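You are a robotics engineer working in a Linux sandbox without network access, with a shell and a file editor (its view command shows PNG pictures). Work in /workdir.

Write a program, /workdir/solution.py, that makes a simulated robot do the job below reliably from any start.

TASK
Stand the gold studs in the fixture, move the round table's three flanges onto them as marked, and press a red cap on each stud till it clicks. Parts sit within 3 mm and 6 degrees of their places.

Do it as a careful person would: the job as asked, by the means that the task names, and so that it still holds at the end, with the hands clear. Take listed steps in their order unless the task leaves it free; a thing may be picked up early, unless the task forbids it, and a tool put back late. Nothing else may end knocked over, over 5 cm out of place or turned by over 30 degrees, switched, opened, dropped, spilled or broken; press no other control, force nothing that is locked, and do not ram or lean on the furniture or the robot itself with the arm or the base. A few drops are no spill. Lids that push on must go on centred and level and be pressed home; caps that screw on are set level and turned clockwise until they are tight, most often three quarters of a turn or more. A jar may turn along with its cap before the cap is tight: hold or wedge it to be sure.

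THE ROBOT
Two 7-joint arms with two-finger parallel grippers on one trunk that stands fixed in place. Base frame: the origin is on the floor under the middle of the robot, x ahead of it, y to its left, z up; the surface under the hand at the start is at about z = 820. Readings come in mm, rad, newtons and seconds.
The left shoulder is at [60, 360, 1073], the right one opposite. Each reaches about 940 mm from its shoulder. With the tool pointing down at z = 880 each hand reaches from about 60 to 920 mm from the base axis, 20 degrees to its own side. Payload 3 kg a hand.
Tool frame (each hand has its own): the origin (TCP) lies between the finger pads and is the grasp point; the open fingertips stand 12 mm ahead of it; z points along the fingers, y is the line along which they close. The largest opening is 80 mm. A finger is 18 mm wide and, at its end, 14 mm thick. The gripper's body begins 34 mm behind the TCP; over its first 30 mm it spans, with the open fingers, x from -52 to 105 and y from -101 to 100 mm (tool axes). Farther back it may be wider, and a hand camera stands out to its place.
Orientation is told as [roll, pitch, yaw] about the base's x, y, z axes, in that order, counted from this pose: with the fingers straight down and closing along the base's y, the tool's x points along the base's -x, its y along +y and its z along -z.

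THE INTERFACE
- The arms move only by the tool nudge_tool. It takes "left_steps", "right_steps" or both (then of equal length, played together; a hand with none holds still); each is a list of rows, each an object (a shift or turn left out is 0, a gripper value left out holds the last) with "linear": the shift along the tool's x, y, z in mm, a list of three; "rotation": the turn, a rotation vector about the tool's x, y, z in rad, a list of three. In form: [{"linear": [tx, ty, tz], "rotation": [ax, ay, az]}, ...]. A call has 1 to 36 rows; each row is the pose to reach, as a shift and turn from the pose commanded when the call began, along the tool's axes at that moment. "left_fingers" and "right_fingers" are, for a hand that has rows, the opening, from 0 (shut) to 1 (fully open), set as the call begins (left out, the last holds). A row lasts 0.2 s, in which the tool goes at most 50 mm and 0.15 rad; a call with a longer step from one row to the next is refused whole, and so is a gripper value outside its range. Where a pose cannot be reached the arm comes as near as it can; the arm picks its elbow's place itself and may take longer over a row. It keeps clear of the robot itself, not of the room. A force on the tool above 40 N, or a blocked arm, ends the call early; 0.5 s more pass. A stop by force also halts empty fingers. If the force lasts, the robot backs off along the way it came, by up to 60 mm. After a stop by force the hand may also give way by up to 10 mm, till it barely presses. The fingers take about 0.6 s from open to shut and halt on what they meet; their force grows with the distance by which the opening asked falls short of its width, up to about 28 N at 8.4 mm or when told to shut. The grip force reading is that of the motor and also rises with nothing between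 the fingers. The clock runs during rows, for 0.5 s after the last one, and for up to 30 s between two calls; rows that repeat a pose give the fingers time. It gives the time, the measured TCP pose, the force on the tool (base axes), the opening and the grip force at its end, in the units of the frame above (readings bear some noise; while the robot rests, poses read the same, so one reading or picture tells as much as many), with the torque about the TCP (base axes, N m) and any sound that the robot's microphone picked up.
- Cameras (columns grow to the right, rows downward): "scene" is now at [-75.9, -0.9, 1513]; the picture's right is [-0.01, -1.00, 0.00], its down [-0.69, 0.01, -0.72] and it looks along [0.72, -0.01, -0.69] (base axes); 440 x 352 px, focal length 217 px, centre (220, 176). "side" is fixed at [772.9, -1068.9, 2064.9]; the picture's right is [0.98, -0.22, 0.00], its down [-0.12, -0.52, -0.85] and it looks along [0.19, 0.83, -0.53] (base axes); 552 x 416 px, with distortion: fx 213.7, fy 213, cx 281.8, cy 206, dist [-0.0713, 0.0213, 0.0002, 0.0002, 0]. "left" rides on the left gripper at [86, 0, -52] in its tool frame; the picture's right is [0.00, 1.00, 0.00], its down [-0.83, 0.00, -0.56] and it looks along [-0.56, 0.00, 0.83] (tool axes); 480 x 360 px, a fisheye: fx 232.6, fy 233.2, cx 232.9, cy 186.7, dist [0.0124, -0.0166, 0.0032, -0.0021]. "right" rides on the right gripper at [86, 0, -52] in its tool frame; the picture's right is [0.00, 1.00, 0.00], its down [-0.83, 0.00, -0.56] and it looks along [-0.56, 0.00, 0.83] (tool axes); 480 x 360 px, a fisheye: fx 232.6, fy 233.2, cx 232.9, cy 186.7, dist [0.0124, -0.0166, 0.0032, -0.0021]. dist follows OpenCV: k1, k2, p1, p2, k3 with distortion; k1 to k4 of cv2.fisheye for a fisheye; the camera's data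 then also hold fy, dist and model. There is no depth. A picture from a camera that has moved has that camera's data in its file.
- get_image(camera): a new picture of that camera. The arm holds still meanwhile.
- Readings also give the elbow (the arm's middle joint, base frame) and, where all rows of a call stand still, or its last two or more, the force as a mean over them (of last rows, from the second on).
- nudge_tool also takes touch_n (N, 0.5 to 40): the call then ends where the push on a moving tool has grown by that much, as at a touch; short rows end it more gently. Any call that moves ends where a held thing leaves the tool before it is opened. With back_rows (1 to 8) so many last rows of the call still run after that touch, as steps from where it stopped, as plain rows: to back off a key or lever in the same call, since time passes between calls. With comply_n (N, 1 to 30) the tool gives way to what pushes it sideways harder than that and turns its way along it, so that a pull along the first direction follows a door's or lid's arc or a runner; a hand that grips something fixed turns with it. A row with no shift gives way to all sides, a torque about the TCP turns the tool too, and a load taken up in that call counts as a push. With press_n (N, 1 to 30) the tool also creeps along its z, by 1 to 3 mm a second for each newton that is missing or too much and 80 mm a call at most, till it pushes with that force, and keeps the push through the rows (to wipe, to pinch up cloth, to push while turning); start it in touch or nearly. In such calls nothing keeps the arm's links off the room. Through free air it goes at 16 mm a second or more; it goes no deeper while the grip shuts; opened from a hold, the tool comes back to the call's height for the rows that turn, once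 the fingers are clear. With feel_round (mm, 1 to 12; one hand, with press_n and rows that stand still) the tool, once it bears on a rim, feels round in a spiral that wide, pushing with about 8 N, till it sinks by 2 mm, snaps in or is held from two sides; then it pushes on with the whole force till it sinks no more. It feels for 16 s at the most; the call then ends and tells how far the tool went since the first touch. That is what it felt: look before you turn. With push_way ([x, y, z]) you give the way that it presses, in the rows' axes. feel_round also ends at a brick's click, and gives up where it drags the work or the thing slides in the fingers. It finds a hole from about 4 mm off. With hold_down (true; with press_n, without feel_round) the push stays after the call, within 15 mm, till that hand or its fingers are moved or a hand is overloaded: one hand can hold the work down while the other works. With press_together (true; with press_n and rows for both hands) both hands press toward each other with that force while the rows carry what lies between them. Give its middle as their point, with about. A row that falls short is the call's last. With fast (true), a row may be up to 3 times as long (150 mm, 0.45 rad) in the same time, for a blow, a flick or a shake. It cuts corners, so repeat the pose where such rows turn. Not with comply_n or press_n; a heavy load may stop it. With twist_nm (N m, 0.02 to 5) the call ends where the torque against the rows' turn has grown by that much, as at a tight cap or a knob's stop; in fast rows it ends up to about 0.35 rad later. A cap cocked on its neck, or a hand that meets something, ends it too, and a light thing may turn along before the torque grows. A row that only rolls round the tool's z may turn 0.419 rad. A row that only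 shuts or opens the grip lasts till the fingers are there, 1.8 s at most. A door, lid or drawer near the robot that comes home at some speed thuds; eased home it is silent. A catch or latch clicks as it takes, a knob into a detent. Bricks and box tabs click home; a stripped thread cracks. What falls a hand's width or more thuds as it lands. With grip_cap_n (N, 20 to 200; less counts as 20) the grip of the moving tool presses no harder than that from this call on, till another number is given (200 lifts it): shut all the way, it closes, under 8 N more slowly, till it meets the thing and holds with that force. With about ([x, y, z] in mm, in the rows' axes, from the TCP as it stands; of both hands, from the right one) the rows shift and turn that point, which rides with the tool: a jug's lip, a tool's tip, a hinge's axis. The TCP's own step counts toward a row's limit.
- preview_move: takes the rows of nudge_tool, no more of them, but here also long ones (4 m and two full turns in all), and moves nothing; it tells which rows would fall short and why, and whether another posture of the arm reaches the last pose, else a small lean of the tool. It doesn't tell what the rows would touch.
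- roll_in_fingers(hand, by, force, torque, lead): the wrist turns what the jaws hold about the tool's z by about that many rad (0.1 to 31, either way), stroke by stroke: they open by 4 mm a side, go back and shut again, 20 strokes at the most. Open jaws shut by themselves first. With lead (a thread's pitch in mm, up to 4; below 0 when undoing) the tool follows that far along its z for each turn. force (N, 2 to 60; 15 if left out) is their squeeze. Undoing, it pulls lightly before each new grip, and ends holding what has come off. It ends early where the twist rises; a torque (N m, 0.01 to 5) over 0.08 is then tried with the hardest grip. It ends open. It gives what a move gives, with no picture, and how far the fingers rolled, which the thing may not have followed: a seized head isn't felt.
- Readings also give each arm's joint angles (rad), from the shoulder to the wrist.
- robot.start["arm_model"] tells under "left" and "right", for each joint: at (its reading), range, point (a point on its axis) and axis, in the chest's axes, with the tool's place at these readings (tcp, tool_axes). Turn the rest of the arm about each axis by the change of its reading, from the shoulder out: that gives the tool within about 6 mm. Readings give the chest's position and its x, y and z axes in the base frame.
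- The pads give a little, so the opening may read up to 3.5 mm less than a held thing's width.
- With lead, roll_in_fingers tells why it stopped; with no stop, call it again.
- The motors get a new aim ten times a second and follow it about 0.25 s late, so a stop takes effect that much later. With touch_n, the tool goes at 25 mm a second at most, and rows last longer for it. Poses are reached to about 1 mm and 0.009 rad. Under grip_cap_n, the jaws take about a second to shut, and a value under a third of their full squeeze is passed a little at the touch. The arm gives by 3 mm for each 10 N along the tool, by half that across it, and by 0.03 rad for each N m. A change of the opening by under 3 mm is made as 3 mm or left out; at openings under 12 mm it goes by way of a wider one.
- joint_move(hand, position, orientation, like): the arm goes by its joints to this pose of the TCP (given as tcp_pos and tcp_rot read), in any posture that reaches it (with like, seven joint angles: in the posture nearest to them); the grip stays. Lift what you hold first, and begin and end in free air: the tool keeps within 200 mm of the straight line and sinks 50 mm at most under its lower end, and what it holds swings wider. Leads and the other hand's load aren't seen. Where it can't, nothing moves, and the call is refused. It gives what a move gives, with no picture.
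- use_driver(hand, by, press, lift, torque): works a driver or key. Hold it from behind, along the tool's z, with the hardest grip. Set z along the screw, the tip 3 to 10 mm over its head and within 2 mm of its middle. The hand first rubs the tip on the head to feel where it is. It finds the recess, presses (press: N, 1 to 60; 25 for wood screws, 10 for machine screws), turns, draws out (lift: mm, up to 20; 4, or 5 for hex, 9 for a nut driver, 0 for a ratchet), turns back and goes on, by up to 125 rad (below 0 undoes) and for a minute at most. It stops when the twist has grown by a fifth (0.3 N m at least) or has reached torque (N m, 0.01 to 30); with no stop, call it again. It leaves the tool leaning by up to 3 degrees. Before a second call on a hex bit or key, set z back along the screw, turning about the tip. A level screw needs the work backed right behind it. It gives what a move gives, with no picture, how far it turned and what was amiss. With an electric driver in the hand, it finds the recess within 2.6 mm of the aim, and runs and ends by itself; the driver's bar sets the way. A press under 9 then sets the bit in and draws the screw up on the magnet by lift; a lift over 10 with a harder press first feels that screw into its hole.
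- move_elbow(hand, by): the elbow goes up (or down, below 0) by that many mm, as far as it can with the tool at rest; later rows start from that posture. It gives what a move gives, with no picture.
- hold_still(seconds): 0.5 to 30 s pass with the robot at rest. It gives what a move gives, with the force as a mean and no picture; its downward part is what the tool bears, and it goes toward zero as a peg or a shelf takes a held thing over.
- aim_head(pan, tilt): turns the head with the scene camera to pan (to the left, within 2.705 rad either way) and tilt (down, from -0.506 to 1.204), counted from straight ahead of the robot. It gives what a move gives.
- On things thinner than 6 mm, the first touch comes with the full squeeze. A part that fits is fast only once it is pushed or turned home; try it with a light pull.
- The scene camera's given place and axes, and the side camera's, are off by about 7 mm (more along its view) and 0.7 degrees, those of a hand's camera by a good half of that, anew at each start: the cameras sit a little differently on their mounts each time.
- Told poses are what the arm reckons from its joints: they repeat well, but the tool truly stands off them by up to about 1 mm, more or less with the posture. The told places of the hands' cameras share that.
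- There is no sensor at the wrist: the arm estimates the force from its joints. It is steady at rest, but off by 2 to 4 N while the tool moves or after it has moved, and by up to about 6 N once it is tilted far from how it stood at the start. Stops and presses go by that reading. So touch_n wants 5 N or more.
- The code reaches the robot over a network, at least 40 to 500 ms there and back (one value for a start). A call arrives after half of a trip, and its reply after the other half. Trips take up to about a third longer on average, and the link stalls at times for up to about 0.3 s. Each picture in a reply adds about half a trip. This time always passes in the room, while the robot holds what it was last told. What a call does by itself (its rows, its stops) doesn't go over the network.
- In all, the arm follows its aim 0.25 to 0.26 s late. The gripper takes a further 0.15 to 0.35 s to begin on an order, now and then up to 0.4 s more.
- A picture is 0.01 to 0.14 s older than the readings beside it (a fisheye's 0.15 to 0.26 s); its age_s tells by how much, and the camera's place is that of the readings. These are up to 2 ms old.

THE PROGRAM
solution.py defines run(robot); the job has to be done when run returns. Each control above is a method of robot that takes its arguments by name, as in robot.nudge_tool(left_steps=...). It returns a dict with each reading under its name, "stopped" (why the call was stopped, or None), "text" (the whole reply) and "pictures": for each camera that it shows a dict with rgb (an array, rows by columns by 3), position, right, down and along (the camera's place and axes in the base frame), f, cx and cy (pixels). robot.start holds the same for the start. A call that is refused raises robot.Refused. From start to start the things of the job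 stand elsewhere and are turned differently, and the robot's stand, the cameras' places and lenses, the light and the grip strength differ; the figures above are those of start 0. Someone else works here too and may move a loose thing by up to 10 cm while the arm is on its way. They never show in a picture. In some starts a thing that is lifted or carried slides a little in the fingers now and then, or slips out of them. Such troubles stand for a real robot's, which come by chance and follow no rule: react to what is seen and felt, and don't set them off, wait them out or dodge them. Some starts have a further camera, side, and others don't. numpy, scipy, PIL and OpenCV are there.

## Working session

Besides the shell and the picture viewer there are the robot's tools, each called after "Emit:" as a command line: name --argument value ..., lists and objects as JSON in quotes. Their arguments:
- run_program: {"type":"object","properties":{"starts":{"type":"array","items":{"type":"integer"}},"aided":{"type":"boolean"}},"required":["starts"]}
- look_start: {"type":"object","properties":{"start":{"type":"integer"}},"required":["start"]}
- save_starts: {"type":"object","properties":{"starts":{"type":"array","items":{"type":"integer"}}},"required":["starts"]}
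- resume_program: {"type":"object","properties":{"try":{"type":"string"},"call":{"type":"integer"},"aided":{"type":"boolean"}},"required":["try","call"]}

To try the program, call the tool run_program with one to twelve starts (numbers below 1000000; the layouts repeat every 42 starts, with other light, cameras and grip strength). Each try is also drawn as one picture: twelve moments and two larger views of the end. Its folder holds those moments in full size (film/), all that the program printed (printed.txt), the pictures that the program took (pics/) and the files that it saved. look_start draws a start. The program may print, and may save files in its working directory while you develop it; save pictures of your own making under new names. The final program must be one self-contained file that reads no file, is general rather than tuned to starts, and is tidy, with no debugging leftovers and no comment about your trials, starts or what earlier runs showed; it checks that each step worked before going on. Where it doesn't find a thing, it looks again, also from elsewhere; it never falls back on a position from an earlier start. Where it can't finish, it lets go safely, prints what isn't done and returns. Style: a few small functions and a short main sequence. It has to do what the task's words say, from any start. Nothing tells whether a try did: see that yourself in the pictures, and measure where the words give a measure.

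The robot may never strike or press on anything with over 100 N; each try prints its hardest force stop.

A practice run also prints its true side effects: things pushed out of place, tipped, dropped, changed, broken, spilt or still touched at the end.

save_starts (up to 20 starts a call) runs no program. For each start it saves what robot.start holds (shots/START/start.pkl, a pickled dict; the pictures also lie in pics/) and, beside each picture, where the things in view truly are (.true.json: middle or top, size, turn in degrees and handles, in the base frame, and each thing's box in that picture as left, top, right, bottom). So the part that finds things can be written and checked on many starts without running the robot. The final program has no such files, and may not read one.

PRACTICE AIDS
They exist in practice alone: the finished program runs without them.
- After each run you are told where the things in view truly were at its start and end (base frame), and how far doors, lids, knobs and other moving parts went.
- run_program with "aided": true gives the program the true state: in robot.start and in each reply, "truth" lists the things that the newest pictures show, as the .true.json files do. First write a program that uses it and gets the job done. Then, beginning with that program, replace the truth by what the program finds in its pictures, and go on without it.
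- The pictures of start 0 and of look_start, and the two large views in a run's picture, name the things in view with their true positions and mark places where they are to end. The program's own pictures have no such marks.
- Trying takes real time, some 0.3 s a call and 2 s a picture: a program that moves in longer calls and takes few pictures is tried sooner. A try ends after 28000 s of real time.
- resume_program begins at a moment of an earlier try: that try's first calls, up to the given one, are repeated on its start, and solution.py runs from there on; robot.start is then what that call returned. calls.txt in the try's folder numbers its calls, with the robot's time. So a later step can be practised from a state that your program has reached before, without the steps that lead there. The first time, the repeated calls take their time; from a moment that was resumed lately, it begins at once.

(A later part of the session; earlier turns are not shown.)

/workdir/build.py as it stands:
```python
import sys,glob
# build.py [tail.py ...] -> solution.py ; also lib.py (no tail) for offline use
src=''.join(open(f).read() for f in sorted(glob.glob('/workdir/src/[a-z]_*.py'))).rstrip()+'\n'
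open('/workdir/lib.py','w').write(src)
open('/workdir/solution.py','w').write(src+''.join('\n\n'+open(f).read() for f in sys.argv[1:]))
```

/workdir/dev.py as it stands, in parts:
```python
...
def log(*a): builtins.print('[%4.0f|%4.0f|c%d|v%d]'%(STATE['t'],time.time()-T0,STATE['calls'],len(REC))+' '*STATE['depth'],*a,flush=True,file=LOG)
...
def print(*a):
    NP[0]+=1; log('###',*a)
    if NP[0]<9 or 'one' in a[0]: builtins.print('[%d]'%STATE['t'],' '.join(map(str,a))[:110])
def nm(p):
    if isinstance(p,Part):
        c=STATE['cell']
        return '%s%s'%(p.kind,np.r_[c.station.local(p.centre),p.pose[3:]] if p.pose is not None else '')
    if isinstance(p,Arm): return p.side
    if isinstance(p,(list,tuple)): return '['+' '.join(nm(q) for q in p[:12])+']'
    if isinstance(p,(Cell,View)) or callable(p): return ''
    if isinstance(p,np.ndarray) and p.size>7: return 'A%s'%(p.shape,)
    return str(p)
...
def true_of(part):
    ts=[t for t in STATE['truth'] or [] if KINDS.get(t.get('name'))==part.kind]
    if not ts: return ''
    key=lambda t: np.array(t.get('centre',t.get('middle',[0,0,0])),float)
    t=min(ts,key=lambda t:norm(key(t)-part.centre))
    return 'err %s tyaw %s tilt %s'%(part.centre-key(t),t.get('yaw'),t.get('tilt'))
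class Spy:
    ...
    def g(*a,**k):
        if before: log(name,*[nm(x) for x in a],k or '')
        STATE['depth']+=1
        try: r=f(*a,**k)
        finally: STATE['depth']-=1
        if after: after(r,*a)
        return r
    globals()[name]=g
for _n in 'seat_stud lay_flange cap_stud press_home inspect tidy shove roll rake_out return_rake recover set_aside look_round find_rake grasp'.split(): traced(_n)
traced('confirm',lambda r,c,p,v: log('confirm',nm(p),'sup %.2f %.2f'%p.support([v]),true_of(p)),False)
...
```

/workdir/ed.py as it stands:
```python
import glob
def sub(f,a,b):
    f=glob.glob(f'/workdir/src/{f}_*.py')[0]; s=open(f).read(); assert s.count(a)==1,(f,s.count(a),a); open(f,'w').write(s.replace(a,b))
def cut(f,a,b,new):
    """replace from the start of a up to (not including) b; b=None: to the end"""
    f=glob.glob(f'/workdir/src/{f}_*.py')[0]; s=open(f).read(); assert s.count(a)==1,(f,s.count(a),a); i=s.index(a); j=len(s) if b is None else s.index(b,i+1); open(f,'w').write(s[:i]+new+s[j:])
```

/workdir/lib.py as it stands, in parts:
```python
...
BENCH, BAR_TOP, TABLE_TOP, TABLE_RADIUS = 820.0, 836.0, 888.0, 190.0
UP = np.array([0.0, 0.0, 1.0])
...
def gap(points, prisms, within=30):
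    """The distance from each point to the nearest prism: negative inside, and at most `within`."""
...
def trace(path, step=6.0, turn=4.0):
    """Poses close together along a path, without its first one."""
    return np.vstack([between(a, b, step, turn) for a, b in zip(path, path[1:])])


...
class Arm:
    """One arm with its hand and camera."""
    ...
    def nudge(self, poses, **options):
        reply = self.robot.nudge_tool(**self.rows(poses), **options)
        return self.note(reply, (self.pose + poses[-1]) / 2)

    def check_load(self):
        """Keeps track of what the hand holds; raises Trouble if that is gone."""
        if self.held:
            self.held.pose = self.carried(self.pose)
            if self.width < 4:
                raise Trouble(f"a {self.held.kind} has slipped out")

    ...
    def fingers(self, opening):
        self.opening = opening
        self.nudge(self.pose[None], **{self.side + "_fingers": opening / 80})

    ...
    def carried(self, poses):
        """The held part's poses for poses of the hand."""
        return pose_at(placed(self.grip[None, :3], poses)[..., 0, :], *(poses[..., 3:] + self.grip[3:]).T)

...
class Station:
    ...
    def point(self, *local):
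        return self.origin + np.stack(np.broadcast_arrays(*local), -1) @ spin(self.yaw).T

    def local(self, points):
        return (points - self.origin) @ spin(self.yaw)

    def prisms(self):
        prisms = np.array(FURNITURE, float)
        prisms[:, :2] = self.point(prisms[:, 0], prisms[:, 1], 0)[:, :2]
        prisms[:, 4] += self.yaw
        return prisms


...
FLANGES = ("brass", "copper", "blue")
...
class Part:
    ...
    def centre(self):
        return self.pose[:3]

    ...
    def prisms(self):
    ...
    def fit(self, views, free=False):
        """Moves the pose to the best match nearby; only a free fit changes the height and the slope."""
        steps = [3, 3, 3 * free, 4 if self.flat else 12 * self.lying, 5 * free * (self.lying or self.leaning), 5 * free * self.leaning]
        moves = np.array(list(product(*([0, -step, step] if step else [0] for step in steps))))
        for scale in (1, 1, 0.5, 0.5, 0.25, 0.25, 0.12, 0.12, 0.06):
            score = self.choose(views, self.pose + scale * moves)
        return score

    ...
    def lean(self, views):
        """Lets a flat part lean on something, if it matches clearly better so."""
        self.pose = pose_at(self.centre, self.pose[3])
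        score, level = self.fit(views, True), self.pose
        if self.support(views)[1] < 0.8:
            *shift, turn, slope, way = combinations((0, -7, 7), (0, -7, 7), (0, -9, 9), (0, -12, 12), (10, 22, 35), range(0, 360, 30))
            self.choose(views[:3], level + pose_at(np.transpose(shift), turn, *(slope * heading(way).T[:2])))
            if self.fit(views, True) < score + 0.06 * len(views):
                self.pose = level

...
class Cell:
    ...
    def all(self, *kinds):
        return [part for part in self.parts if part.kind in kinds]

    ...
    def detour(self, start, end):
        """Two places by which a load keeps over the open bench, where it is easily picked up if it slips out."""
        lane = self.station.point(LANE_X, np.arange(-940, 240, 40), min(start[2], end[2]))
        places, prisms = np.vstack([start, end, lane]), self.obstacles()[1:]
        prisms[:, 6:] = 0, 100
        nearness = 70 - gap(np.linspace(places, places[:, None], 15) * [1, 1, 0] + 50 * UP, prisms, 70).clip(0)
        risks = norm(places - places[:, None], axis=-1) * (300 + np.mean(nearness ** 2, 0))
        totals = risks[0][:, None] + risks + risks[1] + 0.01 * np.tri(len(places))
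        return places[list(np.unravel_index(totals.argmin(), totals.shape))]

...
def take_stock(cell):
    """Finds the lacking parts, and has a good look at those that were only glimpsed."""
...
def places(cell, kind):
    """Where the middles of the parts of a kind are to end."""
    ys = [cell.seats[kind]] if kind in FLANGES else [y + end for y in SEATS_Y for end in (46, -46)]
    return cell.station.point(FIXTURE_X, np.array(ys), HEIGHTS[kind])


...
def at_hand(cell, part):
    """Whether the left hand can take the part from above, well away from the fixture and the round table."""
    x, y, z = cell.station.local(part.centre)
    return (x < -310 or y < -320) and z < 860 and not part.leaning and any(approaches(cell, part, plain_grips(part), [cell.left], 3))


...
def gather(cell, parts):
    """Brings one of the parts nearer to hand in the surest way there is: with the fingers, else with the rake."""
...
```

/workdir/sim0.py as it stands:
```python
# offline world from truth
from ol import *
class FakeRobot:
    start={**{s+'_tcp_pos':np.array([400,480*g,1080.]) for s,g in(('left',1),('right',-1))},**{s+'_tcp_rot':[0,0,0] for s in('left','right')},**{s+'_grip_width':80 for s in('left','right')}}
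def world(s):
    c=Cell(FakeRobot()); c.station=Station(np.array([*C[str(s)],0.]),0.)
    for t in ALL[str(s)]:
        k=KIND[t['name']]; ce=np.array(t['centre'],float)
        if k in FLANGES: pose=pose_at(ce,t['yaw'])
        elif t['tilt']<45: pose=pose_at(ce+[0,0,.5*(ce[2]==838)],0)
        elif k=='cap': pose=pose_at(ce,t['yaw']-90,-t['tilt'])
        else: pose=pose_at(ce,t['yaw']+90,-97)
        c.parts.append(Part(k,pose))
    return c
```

```bash
cd /workdir && cat > t_x.py <<'EOF'
from ed import *
sub('e','if self.fit(views, True) < score + 0.06 * len(views):','if self.fit(views, True) < score + 0.06 * len(views) or norm(self.pose[4:]) < 6.5:')
EOF
python t_x.py; cat > t_chaos.py <<'EOF'
import os
try: START=int(os.getcwd().split('start')[-1].split('/')[0])
except Exception: START=0
log('cwd',os.getcwd(),START)
RNG=np.random.default_rng(START); MODE='flange' if START%42 in FLANGE_MODE else 'job'; DROPS=[]
_move=Arm.move
def _move2(self,*goals):
    c=STATE['cell']
    if self.held:
        poses=trace([self.pose,*goals],26,7.5); loc=c.station.local(self.carried(poses)[:,:3])
        log('carry',self.held.kind,*[np.r_[c.station.local(g[:3]),g[3:5]].round().astype(int) for g in [self.pose,*goals]])
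        risky=np.flatnonzero((loc[:,0]>-300)&(np.hypot(loc[:,0],loc[:,1])>150))
        assembling=loc[-1,0]>-260 and self.held.kind!='rake'
        from_table=self.held.kind in FLANGES and loc[0,2]>915 and loc[-1,0]<-300
        p=(0.9*from_table if MODE=='flange' else 0.3*assembling*(len(DROPS)<5))
        if len(risky) and RNG.random()<p:
            k=RNG.choice(risky); DROPS.append(k); log('CHAOS drop',self.held.kind,loc[k])
            if k>2: _move(self,*poses[:k-2])
            rest=poses[max(k-2,0):k+2]
            self.nudge(rest,**{self.side+'_fingers':(self.width+16)/80}); self.fingers(0); self.check_load()
            log('CHAOS did not drop')
            return _move(self,goals[-1])
    return _move(self,*goals)
Arm.move=_move2
_adv2=advance
def advance(cell):
    if MODE=='job': return _adv2(cell)
    if STATE['t']>1200: print('Not done: time limit'); raise SystemError
    take_stock(cell)
    rem=[p for p in cell.all(*FLANGES) if not at_hand(cell,p)]
    log('flanges',*[nm(p)+' '+true_of(p) for p in cell.all(*FLANGES)])
    if not rem: print('flanges done'); raise SystemError
    low=[p for p in rem if p.centre[2]<885]
    gather(cell,low or rem); return True
EOF
echo "FLANGE_MODE=(0,1,5,10,11,13,22); LIMIT=2400" > t_cfg.py
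python - <<'EOF'
import re
s=open('/workdir/dev.py').read()
s=s.replace("'seat_stud lay_flange cap_stud press_home inspect tidy shove roll rake_out return_rake recover set_aside look_round find_rake grasp'","'seat_stud lay_flange cap_stud press_home inspect tidy shove roll rake_out return_rake fetch_rake recover set_aside look_round find_rake grasp'")
s=s.replace("np.r_[c.station.local(p.centre),p.pose[3:]] if","np.r_[c.station.local(p.centre),p.pose[3:5+bool(p.leaning)]] if")
open('/workdir/dev.py','w').write(s)
EOF
python build.py dev.py t_cfg.py t_chaos.py && cat > t_rt.py <<'EOF'
from sim0 import *
c=world(14); c.parts=[]
def show(a,b): t=time.time(); print(a,b,'->',c.station.local(c.detour(c.station.point(*a),c.station.point(*b))).round().tolist(),'%.2f'%(time.time()-t))
show((-200,-130,880),(-430,100,880)); show((-110,-480,880),(-430,0,880)); show((-60,-260,880),(-430,0,880)); show((-430,-200,880),(-240,196,870))
show((50,120,940),(-345,-300,875)); show((50,-120,940),(-345,100,875)); show((-180,-940,880),(-345,-300,880)); show((-345,-300,880),(-230,60,880)); show((-345,-300,880),(-430,60,880))
EOF
python t_rt.py; timeout 500 python t_grasp.py 14,40,30, | cut -c1-400
```

```text
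(-200, -130, 880) (-430, 100, 880) -> [[-200.0, -130.0, 880.0], [-345.0, -260.0, 880.0]] 0.00
(-110, -480, 880) (-430, 0, 880) -> [[-110.0, -480.0, 880.0], [-345.0, -700.0, 880.0]] 0.00
(-60, -260, 880) (-430, 0, 880) -> [[-60.0, -260.0, 880.0], [-345.0, -260.0, 880.0]] 0.00
(-430, -200, 880) (-240, 196, 870) -> [[-430.0, -200.0, 880.0], [-345.0, 180.0, 870.0]] 0.00
(50, 120, 940) (-345, -300, 875) -> [[-345.0, 220.0, 875.0], [-345.0, -180.0, 875.0]] 0.00
(50, -120, 940) (-345, 100, 875) -> [[-345.0, -220.0, 875.0], [-345.0, -180.0, 875.0]] 0.00
(-180, -940, 880) (-345, -300, 880) -> [[-180.0, -940.0, 880.0], [-345.0, -540.0, 880.0]] 0.00
(-345, -300, 880) (-230, 60, 880) -> [[-345.0, -180.0, 880.0], [-345.0, 60.0, 880.0]] 0.00
(-345, -300, 880) (-430, 60, 880) -> [[-345.0, -300.0, 880.0], [-430.0, 60.0, 880.0]] 0.00
14 28s R5 stud(-125,-74)->(-125,-149) p35 1s ; shovea studL(-88,-266)->L(-75,-299) p0 o80 2s ; m-2.2 capL(-163,-176) 
40 13s R5 capL(-122,-121)->(-122,-156) p35 1s ; R5 stud(-115,-38)->(-115,-161) p45 1s ; R2 stud(-87,-121)->d(-95,-171) p53 1s 
30 26s R5a stud(-115,-113)->(-115,-148) p18 1s ; R5a stud(-115,-148)->(-122,-156) p45 3s ; R5 stud(-110,-56)->(-125,-145) p53 1s 
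```

```bash
cd /workdir && cat > t_x.py <<'EOF'
from ed import *
sub('f','''        prisms[:, 6:] = 0, 100
        nearness = 70 - gap(np.linspace(places, places[:, None], 15) * [1, 1, 0] + 50 * UP, prisms, 70).clip(0)
        risks = norm(places - places[:, None], axis=-1) * (300 + np.mean(nearness ** 2, 0))
''','''        prisms[:, 6] = BENCH
        nearness = 70 - gap(np.linspace(places, places[:, None], 15) * [1, 1, 0] + (BENCH + 40) * UP, prisms, 70).clip(0)
        risks = norm(places - places[:, None], axis=-1) * (400 + np.mean(nearness ** 2, 0))
''')
EOF
python t_x.py; python build.py dev.py t_cfg.py t_chaos.py; python t_rt.py
```

```text
(-200, -130, 880) (-430, 100, 880) -> [[-200.0, -130.0, 880.0], [-345.0, -100.0, 880.0]] 0.00
(-110, -480, 880) (-430, 0, 880) -> [[-110.0, -480.0, 880.0], [-345.0, -620.0, 880.0]] 0.00
(-60, -260, 880) (-430, 0, 880) -> [[-60.0, -260.0, 880.0], [-345.0, 20.0, 880.0]] 0.00
(-430, -200, 880) (-240, 196, 870) -> [[-345.0, 180.0, 870.0], [-240.0, 196.0, 870.0]] 0.00
(50, 120, 940) (-345, -300, 875) -> [[50.0, 120.0, 940.0], [-345.0, 220.0, 875.0]] 0.00
(50, -120, 940) (-345, 100, 875) -> [[50.0, -120.0, 940.0], [-345.0, -180.0, 875.0]] 0.00
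(-180, -940, 880) (-345, -300, 880) -> [[-180.0, -940.0, 880.0], [-345.0, -500.0, 880.0]] 0.00
(-345, -300, 880) (-230, 60, 880) -> [[-345.0, -300.0, 880.0], [-345.0, 20.0, 880.0]] 0.00
(-345, -300, 880) (-430, 60, 880) -> [[-345.0, -300.0, 880.0], [-430.0, 60.0, 880.0]] 0.00
```

Emit:
run_program --starts '[126,127,131,136,137,139,148,151,154,155,158,159]' --aided true

```text
start 126: the program ran to its end; ended at 1405 s after 999 calls; force stops 0; side effects: none; picture: runs/033_start126/film.png
truly, at the start (base frame, mm): gold stud middle [634.0, 267.0, 827.0], turned 91.0 degrees; gold stud middle [651.0, 218.0, 838.0], turned -99.0 degrees; gold stud middle [547.0, 35.0, 838.0], turned -56.0 degrees; gold stud middle [574.0, -15.0, 838.0], turned 151.0 degrees; gold stud middle [655.0, -261.0, 838.0], turned -24.0 degrees; gold stud middle [725.0, 21.0, 838.0], turned 55.0 degrees; brass flange middle [748.0, 196.0, 893.0], turned 13.0 degrees; copper flange middle [831.0, 358.0, 894.0], turned 16.0 degrees; blue flange middle [684.0, 345.0, 894.0], turned 73.0 degrees; red thread cap middle [672.0, -205.0, 827.0], turned 176.0 degrees; red thread cap middle [603.0, 107.0, 831.0], turned -93.0 degrees; red thread cap middle [713.0, -65.0, 827.0], turned 29.0 degrees; red thread cap middle [703.0, -210.0, 827.0], turned -155.0 degrees; red thread cap middle [726.0, 90.0, 827.0], turned 67.0 degrees; red thread cap middle [550.0, -325.0, 827.0], turned 144.0 degrees; round table index button middle [631.0, -9.0, 865.0], slid to -0.0 (shut 0.0, open 4.0)
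truly, at the end (base frame, mm): gold stud middle [634.0, 267.0, 827.0], turned 91.0 degrees; gold stud middle [651.0, 218.0, 838.0], turned -99.0 degrees; gold stud middle [547.0, 35.0, 838.0], turned -56.0 degrees; gold stud middle [574.0, -15.0, 838.0], turned 151.0 degrees; gold stud middle [655.0, -261.0, 838.0], turned -24.0 degrees; gold stud middle [725.0, 21.0, 838.0], turned 55.0 degrees; brass flange middle [748.0, 196.0, 893.0], turned 13.0 degrees; copper flange middle [859.0, 368.0, 891.0], turned 27.0 degrees; blue flange middle [632.0, 343.0, 855.0], turned 70.0 degrees; red thread cap middle [672.0, -205.0, 827.0], turned 176.0 degrees; red thread cap middle [603.0, 107.0, 831.0], turned -93.0 degrees; red thread cap middle [703.0, -210.0, 827.0], turned -155.0 degrees; red thread cap middle [726.0, 90.0, 827.0], turned 67.0 degrees; red thread cap middle [550.0, -325.0, 827.0], turned 144.0 degrees; small round table middle [815.0, 275.0, 882.0], turned to -0.0 degrees (shut 0.0, open 360.0); round table power switch middle [631.0, 52.0, 872.0], turned to 0.0 degrees (shut 0.0, open 90.0)
truly, parts that move: round table index button slides from 0 (shut) to 4 (open) mm: -0 at the start, -0 to -0 on the way, -0 at the end; small round table turns from 0 (shut) to 360 (open) degrees: 0 at the start, 0 to 0 on the way, -0 at the end; round table power switch turns from 0 (shut) to 90 (open) degrees: 0 at the start, 0 to 0 on the way, 0 at the end; scale pan slides from 0 (shut) to 8 (open) mm: -0 at the start, -0 to -0 on the way, -0 at the end; scale power button slides from 0 (shut) to 4 (open) mm: -0 at the start, -0 to -0 on the way, -0 at the end; scale tare button slides from 0 (shut) to 4 (open) mm: -0 at the start, -0 to -0 on the way, -0 at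 the end; gauge plunger slides from 0 (shut) to 70 (open) mm: 0 at the start, 0 to 0 on the way, 0 at the end; upper bench drawer slides from 0 (shut) to 360 (open) mm: 0 at the start, 0 to 0 on the way, 0 at the end
[136] Setback: a blue has slipped out
[562] Setback: not all parts were found (blue)
[865] Setback: not all parts were found (blue)
[1006] Setback: a blue is out of reach
[1391] Setback: not all parts were found (blue)
[1404] Not done: time limit

start 127: the program ran to its end; ended at 1435 s after 1013 calls; force stops 1, the hardest at 40 N; side effects: none; picture: runs/033_start127/film.png
truly, at the start (base frame, mm): gold stud middle [582.0, -169.0, 838.0], turned 82.0 degrees; gold stud middle [527.0, 11.0, 838.0], turned -134.0 degrees; gold stud middle [578.0, 127.0, 827.0], turned 101.0 degrees; gold stud middle [527.0, -58.0, 838.0], turned 72.0 degrees; gold stud middle [624.0, -305.0, 838.0], turned -58.0 degrees; gold stud middle [496.0, -369.0, 838.0], turned 11.0 degrees; brass flange middle [727.0, 142.0, 894.0], turned 107.0 degrees; copper flange middle [791.0, 349.0, 894.0], turned -159.0 degrees; blue flange middle [646.0, 269.0, 894.0], turned 175.0 degrees; red thread cap middle [462.0, -154.0, 827.0], turned 21.0 degrees; red thread cap middle [592.0, -264.0, 827.0], turned -84.0 degrees; red thread cap middle [652.0, -102.0, 827.0], turned -19.0 degrees; red thread cap middle [498.0, -172.0, 835.0], turned 179.0 degrees; red thread cap middle [609.0, -120.0, 827.0], turned -102.0 degrees; red thread cap middle [540.0, -335.0, 827.0], turned 121.0 degrees; round table power switch middle [581.0, 2.0, 872.0], turned to 0.0 degrees (shut 0.0, open 90.0)
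truly, at the end (base frame, mm): gold stud middle [527.0, 11.0, 838.0], turned -134.0 degrees; gold stud middle [596.0, 166.0, 827.0], turned 56.0 degrees; gold stud middle [527.0, -58.0, 838.0], turned 72.0 degrees; brass flange middle [604.0, 107.0, 855.0], turned 130.0 degrees; copper flange middle [336.0, -55.0, 823.0], turned 118.0 degrees; blue flange middle [336.0, -231.0, 823.0], turned -90.0 degrees; round table power switch middle [581.0, 2.0, 872.0], turned to 0.0 degrees (shut 0.0, open 90.0); round table index button middle [581.0, -59.0, 865.0], slid to -0.0 (shut 0.0, open 4.0); small round table middle [765.0, 225.0, 882.0], turned to 0.0 degrees (shut 0.0, open 360.0); steel cup middle [660.0, -180.0, 845.0], turned -90.0 degrees; zinc-plated flange middle [558.0, 575.0, 839.0], turned 180.0 degrees; blackened flange middle [558.0, 575.0, 833.0], turned 90.0 degrees; green tray middle [558.0, 575.0, 840.0], turned -90.0 degrees; steel flange middle [558.0, 575.0, 827.0], turned -89.0 degrees; counting scale middle [857.0, -150.0, 838.0], turned -90.0 degrees; scale pan middle [892.0, -150.0, 869.0], slid to -0.0 (shut 0.0, open 8.0)
truly, parts that move: round table power switch turns from 0 (shut) to 90 (open) degrees: 0 at the start, 0 to 0 on the way, 0 at the end; small round table turns from 0 (shut) to 360 (open) degrees: 0 at the start, 0 to 0 on the way, 0 at the end; round table index button slides from 0 (shut) to 4 (open) mm: -0 at the start, -0 to -0 on the way, -0 at the end; scale power button slides from 0 (shut) to 4 (open) mm: -0 at the start, -0 to -0 on the way, -0 at the end; scale pan slides from 0 (shut) to 8 (open) mm: -0 at the start, -0 to -0 on the way, -0 at the end; arbor press ram slides from 0 (shut) to 42 (open) mm: 0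 at the start, 0 to 0 on the way, 0 at the end; gauge plunger slides from 0 (shut) to 70 (open) mm: 0 at the start, 0 to 0 on the way, 0 at the end; scale tare button slides from 0 (shut) to 4 (open) mm: -0 at the start, -0 to -0 on the way, -0 at the end
[151] Setback: a copper has slipped out
[177] Setback: a copper has slipped out
[207] Setback: the fingers missed a copper
[243] Setback: the left hand did not get there (stopped in row 3 (left hand): the held thing left the tool; the comm
[303] Setback: a blue has slipped out
[377] Setback: a brass has slipped out
[468] Setback: a brass is out of reach
[537] Setback: a brass is out of reach
[1435] Not done: time limit

start 131: the program ran to its end; ended at 417 s after 300 calls; force stops 0; side effects: none; picture: runs/033_start131/film.png
truly, at the start (base frame, mm): gold stud middle [718.0, 70.0, 838.0], turned -99.0 degrees; gold stud middle [687.0, -154.0, 838.0], turned -25.0 degrees; gold stud middle [589.0, -99.0, 838.0], turned 59.0 degrees; gold stud middle [590.0, -23.0, 838.0], turned 22.0 degrees; gold stud middle [638.0, -433.0, 838.0], turned -180.0 degrees; gold stud middle [684.0, -365.0, 838.0], turned 87.0 degrees; brass flange middle [796.0, 77.0, 894.0], turned -5.0 degrees; copper flange middle [891.0, 283.0, 893.0], turned -46.0 degrees; blue flange middle [743.0, 210.0, 894.0], turned 47.0 degrees; red thread cap middle [730.0, -409.0, 827.0], turned 113.0 degrees; red thread cap middle [625.0, -100.0, 827.0], turned 174.0 degrees; red thread cap middle [593.0, -141.0, 827.0], turned 90.0 degrees; red thread cap middle [720.0, 31.0, 827.0], turned -110.0 degrees; red thread cap middle [736.0, -311.0, 827.0], turned -148.0 degrees; red thread cap middle [585.0, -381.0,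 827.0], turned -6.0 degrees; round table index button middle [681.0, -109.0, 865.0], slid to -0.0 (shut 0.0, open 4.0)
truly, at the end (base frame, mm): gold stud middle [750.0, 68.0, 838.0], turned -126.0 degrees; gold stud middle [687.0, -154.0, 838.0], turned -25.0 degrees; gold stud middle [589.0, -99.0, 838.0], turned 59.0 degrees; gold stud middle [590.0, -23.0, 838.0], turned 22.0 degrees; gold stud middle [638.0, -433.0, 838.0], turned -180.0 degrees; gold stud middle [684.0, -365.0, 838.0], turned 87.0 degrees; brass flange middle [433.0, 120.0, 823.0], turned -84.0 degrees; copper flange middle [480.0, 292.0, 823.0], turned 148.0 degrees; blue flange middle [432.0, -138.0, 823.0], turned 37.0 degrees; red thread cap middle [625.0, -100.0, 827.0], turned 174.0 degrees; red thread cap middle [593.0, -141.0, 827.0], turned 90.0 degrees; red thread cap middle [736.0, -311.0, 827.0], turned -148.0 degrees; red thread cap middle [585.0, -381.0, 827.0], turned -6.0 degrees; zinc-plated flange middle [719.0, 544.0, 839.0], turned -176.0 degrees; blackened flange middle [719.0, 544.0, 833.0], turned 94.0 degrees; green tray middle [719.0, 544.0, 840.0], turned -86.0 degrees
truly, parts that move: round table index button slides from 0 (shut) to 4 (open) mm: -0 at the start, -0 to -0 on the way, -0 at the end; round table power switch turns from 0 (shut) to 90 (open) degrees: 0 at the start, 0 to 0 on the way, 0 at the end; small round table turns from 0 (shut) to 360 (open) degrees: -0 at the start, -0 to -0 on the way, 0 at the end
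[159] Setback: a blue has slipped out
[205] Setback: a blue has slipped out
[240] Setback: a blue is not where it was
[272] Setback: a brass has slipped out
[352] Setback: a copper has slipped out
[382] Setback: a copper has slipped out
[416] flanges done

start 136: the program ran to its end; ended at 399 s after 268 calls; force stops 0; side effects: none; picture: runs/033_start136/film.png
truly, at the start (base frame, mm): gold stud middle [710.0, -224.0, 838.0], turned 130.0 degrees; gold stud middle [567.0, 133.0, 827.0], turned -83.0 degrees; gold stud middle [678.0, 118.0, 827.0], turned -100.0 degrees; gold stud middle [640.0, -313.0, 838.0], turned 168.0 degrees; gold stud middle [628.0, -258.0, 838.0], turned 67.0 degrees; gold stud middle [776.0, 4.0, 838.0], turned -177.0 degrees; brass flange middle [901.0, 160.0, 894.0], turned 178.0 degrees; copper flange middle [869.0, 391.0, 894.0], turned -144.0 degrees; blue flange middle [737.0, 275.0, 891.0], turned -90.0 degrees; red thread cap middle [594.0, 186.0, 831.0], turned -174.0 degrees; red thread cap middle [645.0, -66.0, 835.0], turned 22.0 degrees; red thread cap middle [781.0, 96.0, 827.0], turned 41.0 degrees; red thread cap middle [704.0, 139.0, 827.0], turned -36.0 degrees; red thread cap middle [584.0, 79.0, 827.0], turned -152.0 degrees; red thread cap middle [584.0, -28.0, 827.0], turned 95.0 degrees; small round table middle [865.0, 275.0, 882.0], turned to 0.0 degrees (shut 0.0, open 360.0)
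truly, at the end (base frame, mm): gold stud middle [567.0, 133.0, 827.0], turned -83.0 degrees; gold stud middle [678.0, 118.0, 827.0], turned -100.0 degrees; gold stud middle [640.0, -313.0, 838.0], turned 168.0 degrees; gold stud middle [628.0, -258.0, 838.0], turned 67.0 degrees; brass flange middle [872.0, 158.0, 893.0], turned -166.0 degrees; copper flange middle [704.0, 453.0, 825.0], turned -144.0 degrees; blue flange middle [529.0, 191.0, 823.0], turned -75.0 degrees; red thread cap middle [592.0, 186.0, 831.0], turned -175.0 degrees; red thread cap middle [645.0, -66.0, 835.0], turned 22.0 degrees; red thread cap middle [781.0, 96.0, 827.0], turned 41.0 degrees; red thread cap middle [704.0, 139.0, 827.0], turned -36.0 degrees; red thread cap middle [584.0, 79.0, 827.0], turned -152.0 degrees; red thread cap middle [584.0, -28.0, 827.0], turned 95.0 degrees; zinc-plated flange middle [638.0, 640.0, 839.0], turned 173.0 degrees; blackened flange middle [638.0, 640.0, 833.0], turned 83.0 degrees; green tray middle [637.0, 642.0, 840.0], turned -97.0 degrees
truly, parts that move: small round table turns from 0 (shut) to 360 (open) degrees: 0 at the start, 0 to 0 on the way, 0 at the end; round table power switch turns from 0 (shut) to 90 (open) degrees: 0 at the start, 0 to 0 on the way, 0 at the end; round table index button slides from 0 (shut) to 4 (open) mm: -0 at the start, -0 to -0 on the way, -0 at the end
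[140] Setback: a blue has slipped out
[165] Setback: the fingers missed a blue
[196] Setback: a blue has slipped out
[241] Setback: a brass is not where it was
[264] Setback: a copper has slipped out
[300] Setback: a copper has slipped out
[331] Setback: a copper has slipped out
[375] Setback: a copper is out of reach
[399] Not done: 1 brass flange not in place, 1 copper flange not in place, 1 blue flange not in place, 6 stud not in

start 137: the program ran to its end; ended at 551 s after 354 calls; force stops 0; side effects: none; picture: runs/033_start137/film.png
truly, at the start (base frame, mm): gold stud middle [679.0, -408.0, 838.0], turned 134.0 degrees; gold stud middle [594.0, -64.0, 838.0], turned -112.0 degrees; gold stud middle [749.0, -310.0, 838.0], turned 102.0 degrees; gold stud middle [603.0, -403.0, 838.0], turned 64.0 degrees; gold stud middle [770.0, -141.0, 838.0], turned 78.0 degrees; gold stud middle [704.0, -320.0, 838.0], turned 28.0 degrees; brass flange middle [916.0, 45.0, 894.0], turned -129.0 degrees; copper flange middle [865.0, 303.0, 891.0], turned -180.0 degrees; blue flange middle [737.0, 175.0, 891.0], turned -90.0 degrees; red thread cap middle [606.0, -361.0, 827.0], turned -15.0 degrees; red thread cap middle [657.0, 84.0, 831.0], turned 4.0 degrees; red thread cap middle [732.0, -366.0, 827.0], turned -30.0 degrees; red thread cap middle [659.0, -243.0, 835.0], turned -20.0 degrees; red thread cap middle [600.0, -105.0, 827.0], turned 126.0 degrees; red thread cap middle [710.0, 56.0, 827.0], turned -73.0 degrees; round table power switch middle [681.0, -48.0, 872.0], turned to 0.0 degrees (shut 0.0, open 90.0)
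truly, at the end (base frame, mm): gold stud middle [679.0, -408.0, 838.0], turned 134.0 degrees; gold stud middle [594.0, -64.0, 838.0], turned -112.0 degrees; gold stud middle [603.0, -403.0, 838.0], turned 64.0 degrees; gold stud middle [770.0, -141.0, 838.0], turned 78.0 degrees; gold stud middle [704.0, -320.0, 838.0], turned 28.0 degrees; brass flange middle [829.0, 19.0, 891.0], turned -130.0 degrees; copper flange middle [865.0, 303.0, 891.0], turned -180.0 degrees; blue flange middle [684.0, 180.0, 832.0], turned -30.0 degrees; red thread cap middle [606.0, -361.0, 827.0], turned -15.0 degrees; red thread cap middle [768.0, 80.0, 827.0], turned -180.0 degrees; red thread cap middle [659.0, -243.0, 835.0], turned -20.0 degrees; red thread cap middle [600.0, -105.0, 827.0], turned 126.0 degrees; red thread cap middle [710.0, 56.0, 827.0], turned -73.0 degrees; zinc-plated flange middle [703.0, 545.0, 839.0], turned 176.0 degrees; blackened flange middle [703.0, 545.0, 833.0], turned 86.0 degrees; green tray middle [703.0, 545.0, 840.0], turned -94.0 degrees
truly, parts that move: round table power switch turns from 0 (shut) to 90 (open) degrees: 0 at the start, 0 to 0 on the way, 0 at the end; small round table turns from 0 (shut) to 360 (open) degrees: 0 at the start, 0 to 0 on the way, 0 at the end; round table index button slides from 0 (shut) to 4 (open) mm: -0 at the start, -0 to -0 on the way, -0 at the end; scale power button slides from 0 (shut) to 4 (open) mm: -0 at the start, -0 to -0 on the way, -0 at the end; scale pan slides from 0 (shut) to 8 (open) mm: -0 at the start, -0 to -0 on the way, -0 at the end; scale tare button slides from 0 (shut) to 4 (open) mm: -0 at the start, -0 to -0 on the way, -0 at the end; gauge plunger slides from 0 (shut) to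 70 (open) mm: 0 at the start, 0 to 0 on the way, 0 at the end
[180] Setback: a brass has slipped out
[235] Setback: a brass has slipped out
[263] Setback: a blue has slipped out
[316] Setback: a blue has slipped out
[389] Setback: a blue has slipped out
[417] Setback: a blue is not where it was
[468] Setback: a blue has slipped out
[494] Setback: a blue is out of reach
[551] Not done: 1 brass flange not in place, 1 copper flange not in place, 1 blue flange not in place, 6 stud not in

start 139: the program ran to its end; ended at 1317 s after 963 calls; force stops 0; side effects: none; picture: runs/033_start139/film.png
truly, at the start (base frame, mm): gold stud middle [594.0, 71.0, 842.0], turned 13.0 degrees; gold stud middle [730.0, -312.0, 838.0], turned 86.0 degrees; gold stud middle [683.0, -317.0, 838.0], turned 7.0 degrees; gold stud middle [581.0, -22.0, 838.0], turned -30.0 degrees; gold stud middle [689.0, -438.0, 838.0], turned -102.0 degrees; gold stud middle [693.0, -384.0, 838.0], turned -162.0 degrees; brass flange middle [857.0, 99.0, 894.0], turned -108.0 degrees; copper flange middle [874.0, 274.0, 894.0], turned -143.0 degrees; blue flange middle [737.0, 175.0, 891.0], turned -90.0 degrees; red thread cap middle [619.0, -35.0, 827.0], turned -175.0 degrees; red thread cap middle [622.0, -397.0, 827.0], turned 46.0 degrees; red thread cap middle [624.0, -202.0, 835.0], turned 157.0 degrees; red thread cap middle [605.0, -107.0, 827.0], turned -5.0 degrees; red thread cap middle [740.0, -382.0, 827.0], turned 81.0 degrees; round table index button middle [681.0, -109.0, 865.0], slid to -0.0 (shut 0.0, open 4.0); round table power switch middle [681.0, -48.0, 872.0], turned to 0.0 degrees (shut 0.0, open 90.0)
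truly, at the end (base frame, mm): gold stud middle [594.0, 71.0, 842.0], turned 13.0 degrees; gold stud middle [730.0, -312.0, 838.0], turned 86.0 degrees; gold stud middle [683.0, -317.0, 838.0], turned 7.0 degrees; gold stud middle [581.0, -22.0, 838.0], turned -30.0 degrees; gold stud middle [689.0, -438.0, 838.0], turned -102.0 degrees; gold stud middle [693.0, -384.0, 838.0], turned -162.0 degrees; brass flange middle [857.0, 99.0, 894.0], turned -108.0 degrees; copper flange middle [874.0, 274.0, 894.0], turned -143.0 degrees; blue flange middle [669.0, 165.0, 856.0], turned -95.0 degrees; red thread cap middle [619.0, -35.0, 827.0], turned -175.0 degrees; red thread cap middle [622.0, -397.0, 827.0], turned 46.0 degrees; red thread cap middle [624.0, -202.0, 835.0], turned 157.0 degrees; red thread cap middle [605.0, -107.0, 827.0], turned -5.0 degrees; red thread cap middle [740.0, -382.0, 827.0], turned 81.0 degrees; small round table middle [865.0, 175.0, 882.0], turned to 0.0 degrees (shut 0.0, open 360.0); round table power switch middle [681.0, -48.0, 872.0], turned to 0.0 degrees (shut 0.0, open 90.0)
truly, parts that move: round table index button slides from 0 (shut) to 4 (open) mm: -0 at the start, -0 to -0 on the way, -0 at the end; round table power switch turns from 0 (shut) to 90 (open) degrees: 0 at the start, 0 to 0 on the way, 0 at the end; small round table turns from 0 (shut) to 360 (open) degrees: 0 at the start, 0 to 0 on the way, 0 at the end; scale power button slides from 0 (shut) to 4 (open) mm: -0 at the start, -0 to -0 on the way, -0 at the end; scale tare button slides from 0 (shut) to 4 (open) mm: -0 at the start, -0 to -0 on the way, -0 at the end; scale pan slides from 0 (shut) to 8 (open) mm: -0 at the start, -0 to -0 on the way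, -0 at the end; gauge plunger slides from 0 (shut) to 70 (open) mm: 0 at the start, 0 to 0 on the way, 0 at the end; upper bench drawer slides from 0 (shut) to 360 (open) mm: 0 at the start, 0 to 0 on the way, 0 at the end
[148] Setback: a blue has slipped out
[234] Setback: a blue is out of reach
[643] Setback: not all parts were found (blue)
[926] Setback: not all parts were found (blue)
[1300] Setback: not all parts were found (blue)
[1316] Not done: time limit

start 148: the program ran to its end; ended at 600 s after 384 calls; force stops 0; side effects: none; picture: runs/033_start148/film.png
truly, at the start (base frame, mm): gold stud middle [641.0, 199.0, 838.0], turned -149.0 degrees; gold stud middle [554.0, 53.0, 838.0], turned -89.0 degrees; gold stud middle [569.0, -18.0, 838.0], turned 159.0 degrees; gold stud middle [725.0, -18.0, 838.0], turned -16.0 degrees; gold stud middle [619.0, -308.0, 838.0], turned 19.0 degrees; gold stud middle [687.0, -236.0, 838.0], turned -16.0 degrees; brass flange middle [795.0, 160.0, 894.0], turned -83.0 degrees; copper flange middle [827.0, 361.0, 893.0], turned -78.0 degrees; blue flange middle [674.0, 243.0, 894.0], turned -110.0 degrees; red thread cap middle [520.0, -109.0, 827.0], turned 130.0 degrees; red thread cap middle [639.0, -264.0, 827.0], turned -67.0 degrees; red thread cap middle [561.0, -308.0, 827.0], turned -155.0 degrees; red thread cap middle [567.0, -245.0, 827.0], turned -149.0 degrees; red thread cap middle [540.0, -30.0, 827.0], turned -7.0 degrees; round table power switch middle [631.0, 52.0, 872.0], turned to 0.0 degrees (shut 0.0, open 90.0); round table index button middle [631.0, -9.0, 865.0], slid to -0.0 (shut 0.0, open 4.0)
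truly, at the end (base frame, mm): gold stud middle [386.0, 39.0, 838.0], turned -18.0 degrees; gold stud middle [554.0, 53.0, 838.0], turned -89.0 degrees; gold stud middle [569.0, -18.0, 838.0], turned 159.0 degrees; gold stud middle [725.0, -18.0, 838.0], turned -16.0 degrees; gold stud middle [619.0, -308.0, 838.0], turned 19.0 degrees; gold stud middle [687.0, -236.0, 838.0], turned -16.0 degrees; brass flange middle [655.0, 139.0, 826.0], turned -34.0 degrees; copper flange middle [827.0, 361.0, 893.0], turned -78.0 degrees; blue flange middle [386.0, -136.0, 823.0], turned 145.0 degrees; red thread cap middle [520.0, -109.0, 827.0], turned 130.0 degrees; red thread cap middle [639.0, -264.0, 827.0], turned -67.0 degrees; red thread cap middle [561.0, -308.0, 827.0], turned -155.0 degrees; red thread cap middle [567.0, -245.0, 827.0], turned -149.0 degrees; red thread cap middle [540.0, -30.0, 827.0], turned -7.0 degrees; zinc-plated flange middle [668.0, 631.0, 839.0], turned -178.0 degrees; bare studded flange middle [635.0, -665.0, 837.0], turned -98.0 degrees
truly, parts that move: round table power switch turns from 0 (shut) to 90 (open) degrees: 0 at the start, 0 to 0 on the way, 0 at the end; round table index button slides from 0 (shut) to 4 (open) mm: -0 at the start, -0 to -0 on the way, -0 at the end; small round table turns from 0 (shut) to 360 (open) degrees: 0 at the start, 0 to 0 on the way, 0 at the end; scale power button slides from 0 (shut) to 4 (open) mm: -0 at the start, -0 to -0 on the way, -0 at the end; scale pan slides from 0 (shut) to 8 (open) mm: -0 at the start, -0 to -0 on the way, -0 at the end; scale tare button slides from 0 (shut) to 4 (open) mm: -0 at the start, -0 to -0 on the way, -0 at the end
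[144] Setback: a blue has slipped out
[168] Setback: a blue is not where it was
[198] Setback: a blue is not where it was
[234] Setback: the fingers missed a blue
[258] Setback: a blue is not where it was
[275] Setback: a blue is not where it was
[303] Setback: a blue has slipped out
[370] Setback: a brass has slipped out
[599] Not done: 1 brass flange not in place, 1 copper flange not in place, 1 blue flange not in place, 6 stud not in

start 151: the program ran to its end; ended at 2136 s after 1386 calls; force stops 0; side effects: none; picture: runs/033_start151/film.png
truly, at the start (base frame, mm): gold stud middle [598.0, 199.0, 838.0], turned -84.0 degrees; gold stud middle [568.0, -269.0, 838.0], turned -161.0 degrees; gold stud middle [500.0, -215.0, 838.0], turned 12.0 degrees; gold stud middle [645.0, -211.0, 838.0], turned 124.0 degrees; gold stud middle [582.0, -92.0, 838.0], turned -56.0 degrees; brass flange middle [761.0, 254.0, 894.0], turned -61.0 degrees; copper flange middle [766.0, 435.0, 894.0], turned -124.0 degrees; blue flange middle [637.0, 325.0, 891.0], turned -90.0 degrees; red thread cap middle [611.0, -269.0, 827.0], turned -122.0 degrees; red thread cap middle [589.0, -206.0, 827.0], turned -61.0 degrees; red thread cap middle [520.0, -14.0, 835.0], turned -128.0 degrees; red thread cap middle [586.0, 1.0, 827.0], turned -92.0 degrees; red thread cap middle [481.0, 40.0, 827.0], turned -175.0 degrees; red thread cap middle [630.0, -163.0, 827.0], turned 179.0 degrees; round table index button middle [581.0, 41.0, 865.0], slid to -0.0 (shut 0.0, open 4.0); round table power switch middle [581.0, 102.0, 872.0], turned to 0.0 degrees (shut 0.0, open 90.0)
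truly, at the end (base frame, mm): gold stud middle [525.0, 179.0, 851.0], turned -116.0 degrees; gold stud middle [526.0, 396.0, 851.0], turned 13.0 degrees; gold stud middle [526.0, 429.0, 851.0], turned -146.0 degrees; gold stud middle [526.0, 271.0, 851.0], turned 13.0 degrees; brass flange middle [525.0, 475.0, 839.0], turned 90.0 degrees; copper flange middle [526.0, 350.0, 839.0], turned -90.0 degrees; blue flange middle [525.0, 225.0, 839.0], turned -90.0 degrees; red thread cap middle [526.0, 429.0, 860.0], turned -134.0 degrees; red thread cap middle [526.0, 303.0, 860.0], turned 135.0 degrees; red thread cap middle [525.0, 179.0, 860.0], turned 45.0 degrees; red thread cap middle [526.0, 271.0, 860.0], turned 105.0 degrees; red thread cap middle [526.0, 396.0, 860.0], turned 74.0 degrees; bare studded flange middle [585.0, -615.0, 837.0], turned -98.0 degrees; brass nut middle [668.0, -454.0, 830.0], turned -87.0 degrees; zinc-plated flange middle [613.0, 665.0, 839.0], turned 178.0 degrees; studded test flange middle [670.0, -500.0, 837.0], turned -87.0 degrees
truly, parts that move: round table index button slides from 0 (shut) to 4 (open) mm: -0 at the start, -0 to -0 on the way, -0 at the end; round table power switch turns from 0 (shut) to 90 (open) degrees: 0 at the start, 0 to 0 on the way, 0 at the end; small round table turns from 0 (shut) to 360 (open) degrees: 0 at the start, 0 to 0 on the way, 0 at the end; gauge plunger slides from 0 (shut) to 70 (open) mm: 0 at the start, 0 to 0 on the way, 0 at the end; scale power button slides from 0 (shut) to 4 (open) mm: -0 at the start, -0 to -0 on the way, -0 at the end; arbor press ram slides from 0 (shut) to 42 (open) mm: 0 at the start, 0 to 0 on the way, 0 at the end; upper bench drawer slides from 0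 (shut) to 360 (open) mm: 0 at the start, 0 to 0 on the way, 0 at the end
[498] Setback: a cap has slipped out
[827] Setback: a stud has slipped out
[865] Setback: a stud has slipped out
[936] Setback: a stud is not where it was
[1070] Setback: a stud was not made out
[1101] Setback: a stud has slipped out
[1271] Setback: a stud has slipped out
[1297] Setback: a stud has slipped out
[2136] Done.

start 154: the program ran to its end; ended at 2660 s after 1902 calls; force stops 0; side effects: none; picture: runs/033_start154/film.png
truly, at the start (base frame, mm): gold stud middle [664.0, -210.0, 838.0], turned 58.0 degrees; gold stud middle [602.0, -104.0, 843.0], turned -90.0 degrees; gold stud middle [716.0, -45.0, 838.0], turned 106.0 degrees; gold stud middle [680.0, -282.0, 838.0], turned -75.0 degrees; gold stud middle [727.0, 98.0, 838.0], turned 165.0 degrees; gold stud middle [551.0, -253.0, 838.0], turned -63.0 degrees; brass flange middle [792.0, 168.0, 893.0], turned 113.0 degrees; copper flange middle [840.0, 363.0, 893.0], turned 113.0 degrees; blue flange middle [687.0, 275.0, 891.0], turned -90.0 degrees; red thread cap middle [704.0, -226.0, 827.0], turned -165.0 degrees; red thread cap middle [554.0, -197.0, 835.0], turned 62.0 degrees; red thread cap middle [549.0, -337.0, 827.0], turned -145.0 degrees; red thread cap middle [641.0, -274.0, 827.0], turned 179.0 degrees; red thread cap middle [617.0, -66.0, 835.0], turned -144.0 degrees; red thread cap middle [564.0, 48.0, 827.0], turned 123.0 degrees; round table power switch middle [631.0, 52.0, 872.0], turned to 0.0 degrees (shut 0.0, open 90.0)
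truly, at the end (base frame, mm): gold stud middle [385.0, -48.0, 838.0], turned -31.0 degrees; gold stud middle [470.0, -133.0, 838.0], turned 107.0 degrees; gold stud middle [467.0, 130.0, 838.0], turned 165.0 degrees; gold stud middle [488.0, -55.0, 830.0], turned -101.0 degrees; brass flange middle [430.0, 215.0, 823.0], turned -180.0 degrees; copper flange middle [489.0, 487.0, 825.0], turned 144.0 degrees; blue flange middle [474.0, -49.0, 823.0], turned -90.0 degrees; red thread cap middle [386.0, -115.0, 832.0], turned 27.0 degrees; red thread cap middle [377.0, 45.0, 832.0], turned -174.0 degrees; red thread cap middle [384.0, -157.0, 832.0], turned 134.0 degrees; red thread cap middle [384.0, -3.0, 832.0], turned 165.0 degrees; red thread cap middle [384.0, 106.0, 832.0], turned -165.0 degrees; red thread cap middle [430.0, 16.0, 832.0], turned -45.0 degrees; zinc-plated flange middle [613.0, 634.0, 839.0], turned -177.0 degrees; blackened flange middle [613.0, 634.0, 833.0], turned 93.0 degrees; green tray middle [613.0, 634.0, 840.0], turned -87.0 degrees
truly, parts that move: round table power switch turns from 0 (shut) to 90 (open) degrees: 0 at the start, 0 to 0 on the way, 0 at the end; small round table turns from 0 (shut) to 360 (open) degrees: -0 at the start, -0 to -0 on the way, 0 at the end; round table index button slides from 0 (shut) to 4 (open) mm: -0 at the start, -0 to -0 on the way, -0 at the end; scale power button slides from 0 (shut) to 4 (open) mm: -0 at the start, -0 to -0 on the way, -0 at the end; scale tare button slides from 0 (shut) to 4 (open) mm: -0 at the start, -0 to -0 on the way, -0 at the end; gauge plunger slides from 0 (shut) to 70 (open) mm: 0 at the start, 0 to 0 on the way, 0 at the end; scale pan slides from 0 (shut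) to 8 (open) mm: -0 at the start, -0 to -0 on the way, -0 at the end; upper bench drawer slides from 0 (shut) to 360 (open) mm: 0 at the start, 0 to 0 on the way, 0 at the end
[628] Setback: a copper is not where it was
[661] Setback: a stud has slipped out
[813] Setback: a stud has slipped out
[875] Setback: a stud has slipped out
[925] Setback: a stud has slipped out
[950] Setback: a stud has slipped out
[1255] Setback: not all parts were found (stud)
[1596] Setback: not all parts were found (stud)
[2654] Not done: time limit
[2659] Not done: 1 brass flange not in place, 1 copper flange not in place, 1 blue flange not in place, 4 stud not in

start 155: the program ran to its end; ended at 2418 s after 1482 calls; force stops 0; side effects: none; picture: runs/033_start155/film.png
truly, at the start (base frame, mm): gold stud middle [628.0, 61.0, 838.0], turned -38.0 degrees; gold stud middle [562.0, 175.0, 838.0], turned 76.0 degrees; gold stud middle [539.0, -159.0, 838.0], turned -139.0 degrees; gold stud middle [458.0, 89.0, 838.0], turned -88.0 degrees; gold stud middle [540.0, -304.0, 838.0], turned -154.0 degrees; gold stud middle [442.0, -251.0, 838.0], turned -15.0 degrees; brass flange middle [756.0, 132.0, 894.0], turned 165.0 degrees; copper flange middle [684.0, 418.0, 893.0], turned 5.0 degrees; blue flange middle [616.0, 307.0, 891.0], turned -150.0 degrees; red thread cap middle [550.0, -226.0, 827.0], turned -11.0 degrees; red thread cap middle [466.0, -308.0, 827.0], turned 149.0 degrees; red thread cap middle [461.0, -175.0, 835.0], turned -112.0 degrees; red thread cap middle [442.0, 18.0, 827.0], turned -11.0 degrees; red thread cap middle [541.0, -90.0, 827.0], turned -22.0 degrees; red thread cap middle [479.0, 33.0, 827.0], turned -2.0 degrees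; stud middle [599.0, -139.0, 841.0], turned 88.0 degrees
truly, at the end (base frame, mm): gold stud middle [284.0, 39.0, 838.0], turned -68.0 degrees; gold stud middle [330.0, -159.0, 838.0], turned 66.0 degrees; gold stud middle [376.0, -158.0, 827.0], turned -158.0 degrees; gold stud middle [330.0, -71.0, 838.0], turned -118.0 degrees; gold stud middle [331.0, -28.0, 839.0], turned -154.0 degrees; gold stud middle [376.0, -117.0, 838.0], turned -48.0 degrees; brass flange middle [375.0, 84.0, 823.0], turned 179.0 degrees; copper flange middle [375.0, -224.0, 823.0], turned 1.0 degrees; blue flange middle [376.0, -27.0, 825.0], turned -179.0 degrees; red thread cap middle [285.0, -70.0, 832.0], turned 136.0 degrees; red thread cap middle [283.0, -4.0, 832.0], turned 164.0 degrees; red thread cap middle [284.0, -203.0, 832.0], turned 106.0 degrees; red thread cap middle [330.0, -116.0, 832.0], turned -165.0 degrees; red thread cap middle [286.0, -135.0, 832.0], turned 74.0 degrees; red thread cap middle [330.0, 18.0, 832.0], turned 135.0 degrees; zinc-plated flange middle [548.0, 647.0, 839.0], turned 179.0 degrees
truly, parts that move: small round table turns from 0 (shut) to 360 (open) degrees: -0 at the start, -0 to -0 on the way, 0 at the end; round table power switch turns from 0 (shut) to 90 (open) degrees: 0 at the start, 0 to 0 on the way, 0 at the end; round table index button slides from 0 (shut) to 4 (open) mm: -0 at the start, -0 to -0 on the way, -0 at the end; scale pan slides from 0 (shut) to 8 (open) mm: -0 at the start, -0 to -0 on the way, -0 at the end; scale power button slides from 0 (shut) to 4 (open) mm: -0 at the start, -0 to -0 on the way, -0 at the end
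[842] Setback: a blue has slipped out
[870] Setback: a blue has slipped out
[948] Setback: a stud has slipped out
[1014] Setback: it found no way there; nothing moved
[1091] Setback: a stud has slipped out
[2412] Not done: time limit
[2418] Not done: 1 brass flange not in place, 1 copper flange not in place, 1 blue flange not in place, 6 stud not in

start 158: the program ran to its end; ended at 2445 s after 1327 calls; force stops 0; side effects: none; picture: runs/033_start158/film.png
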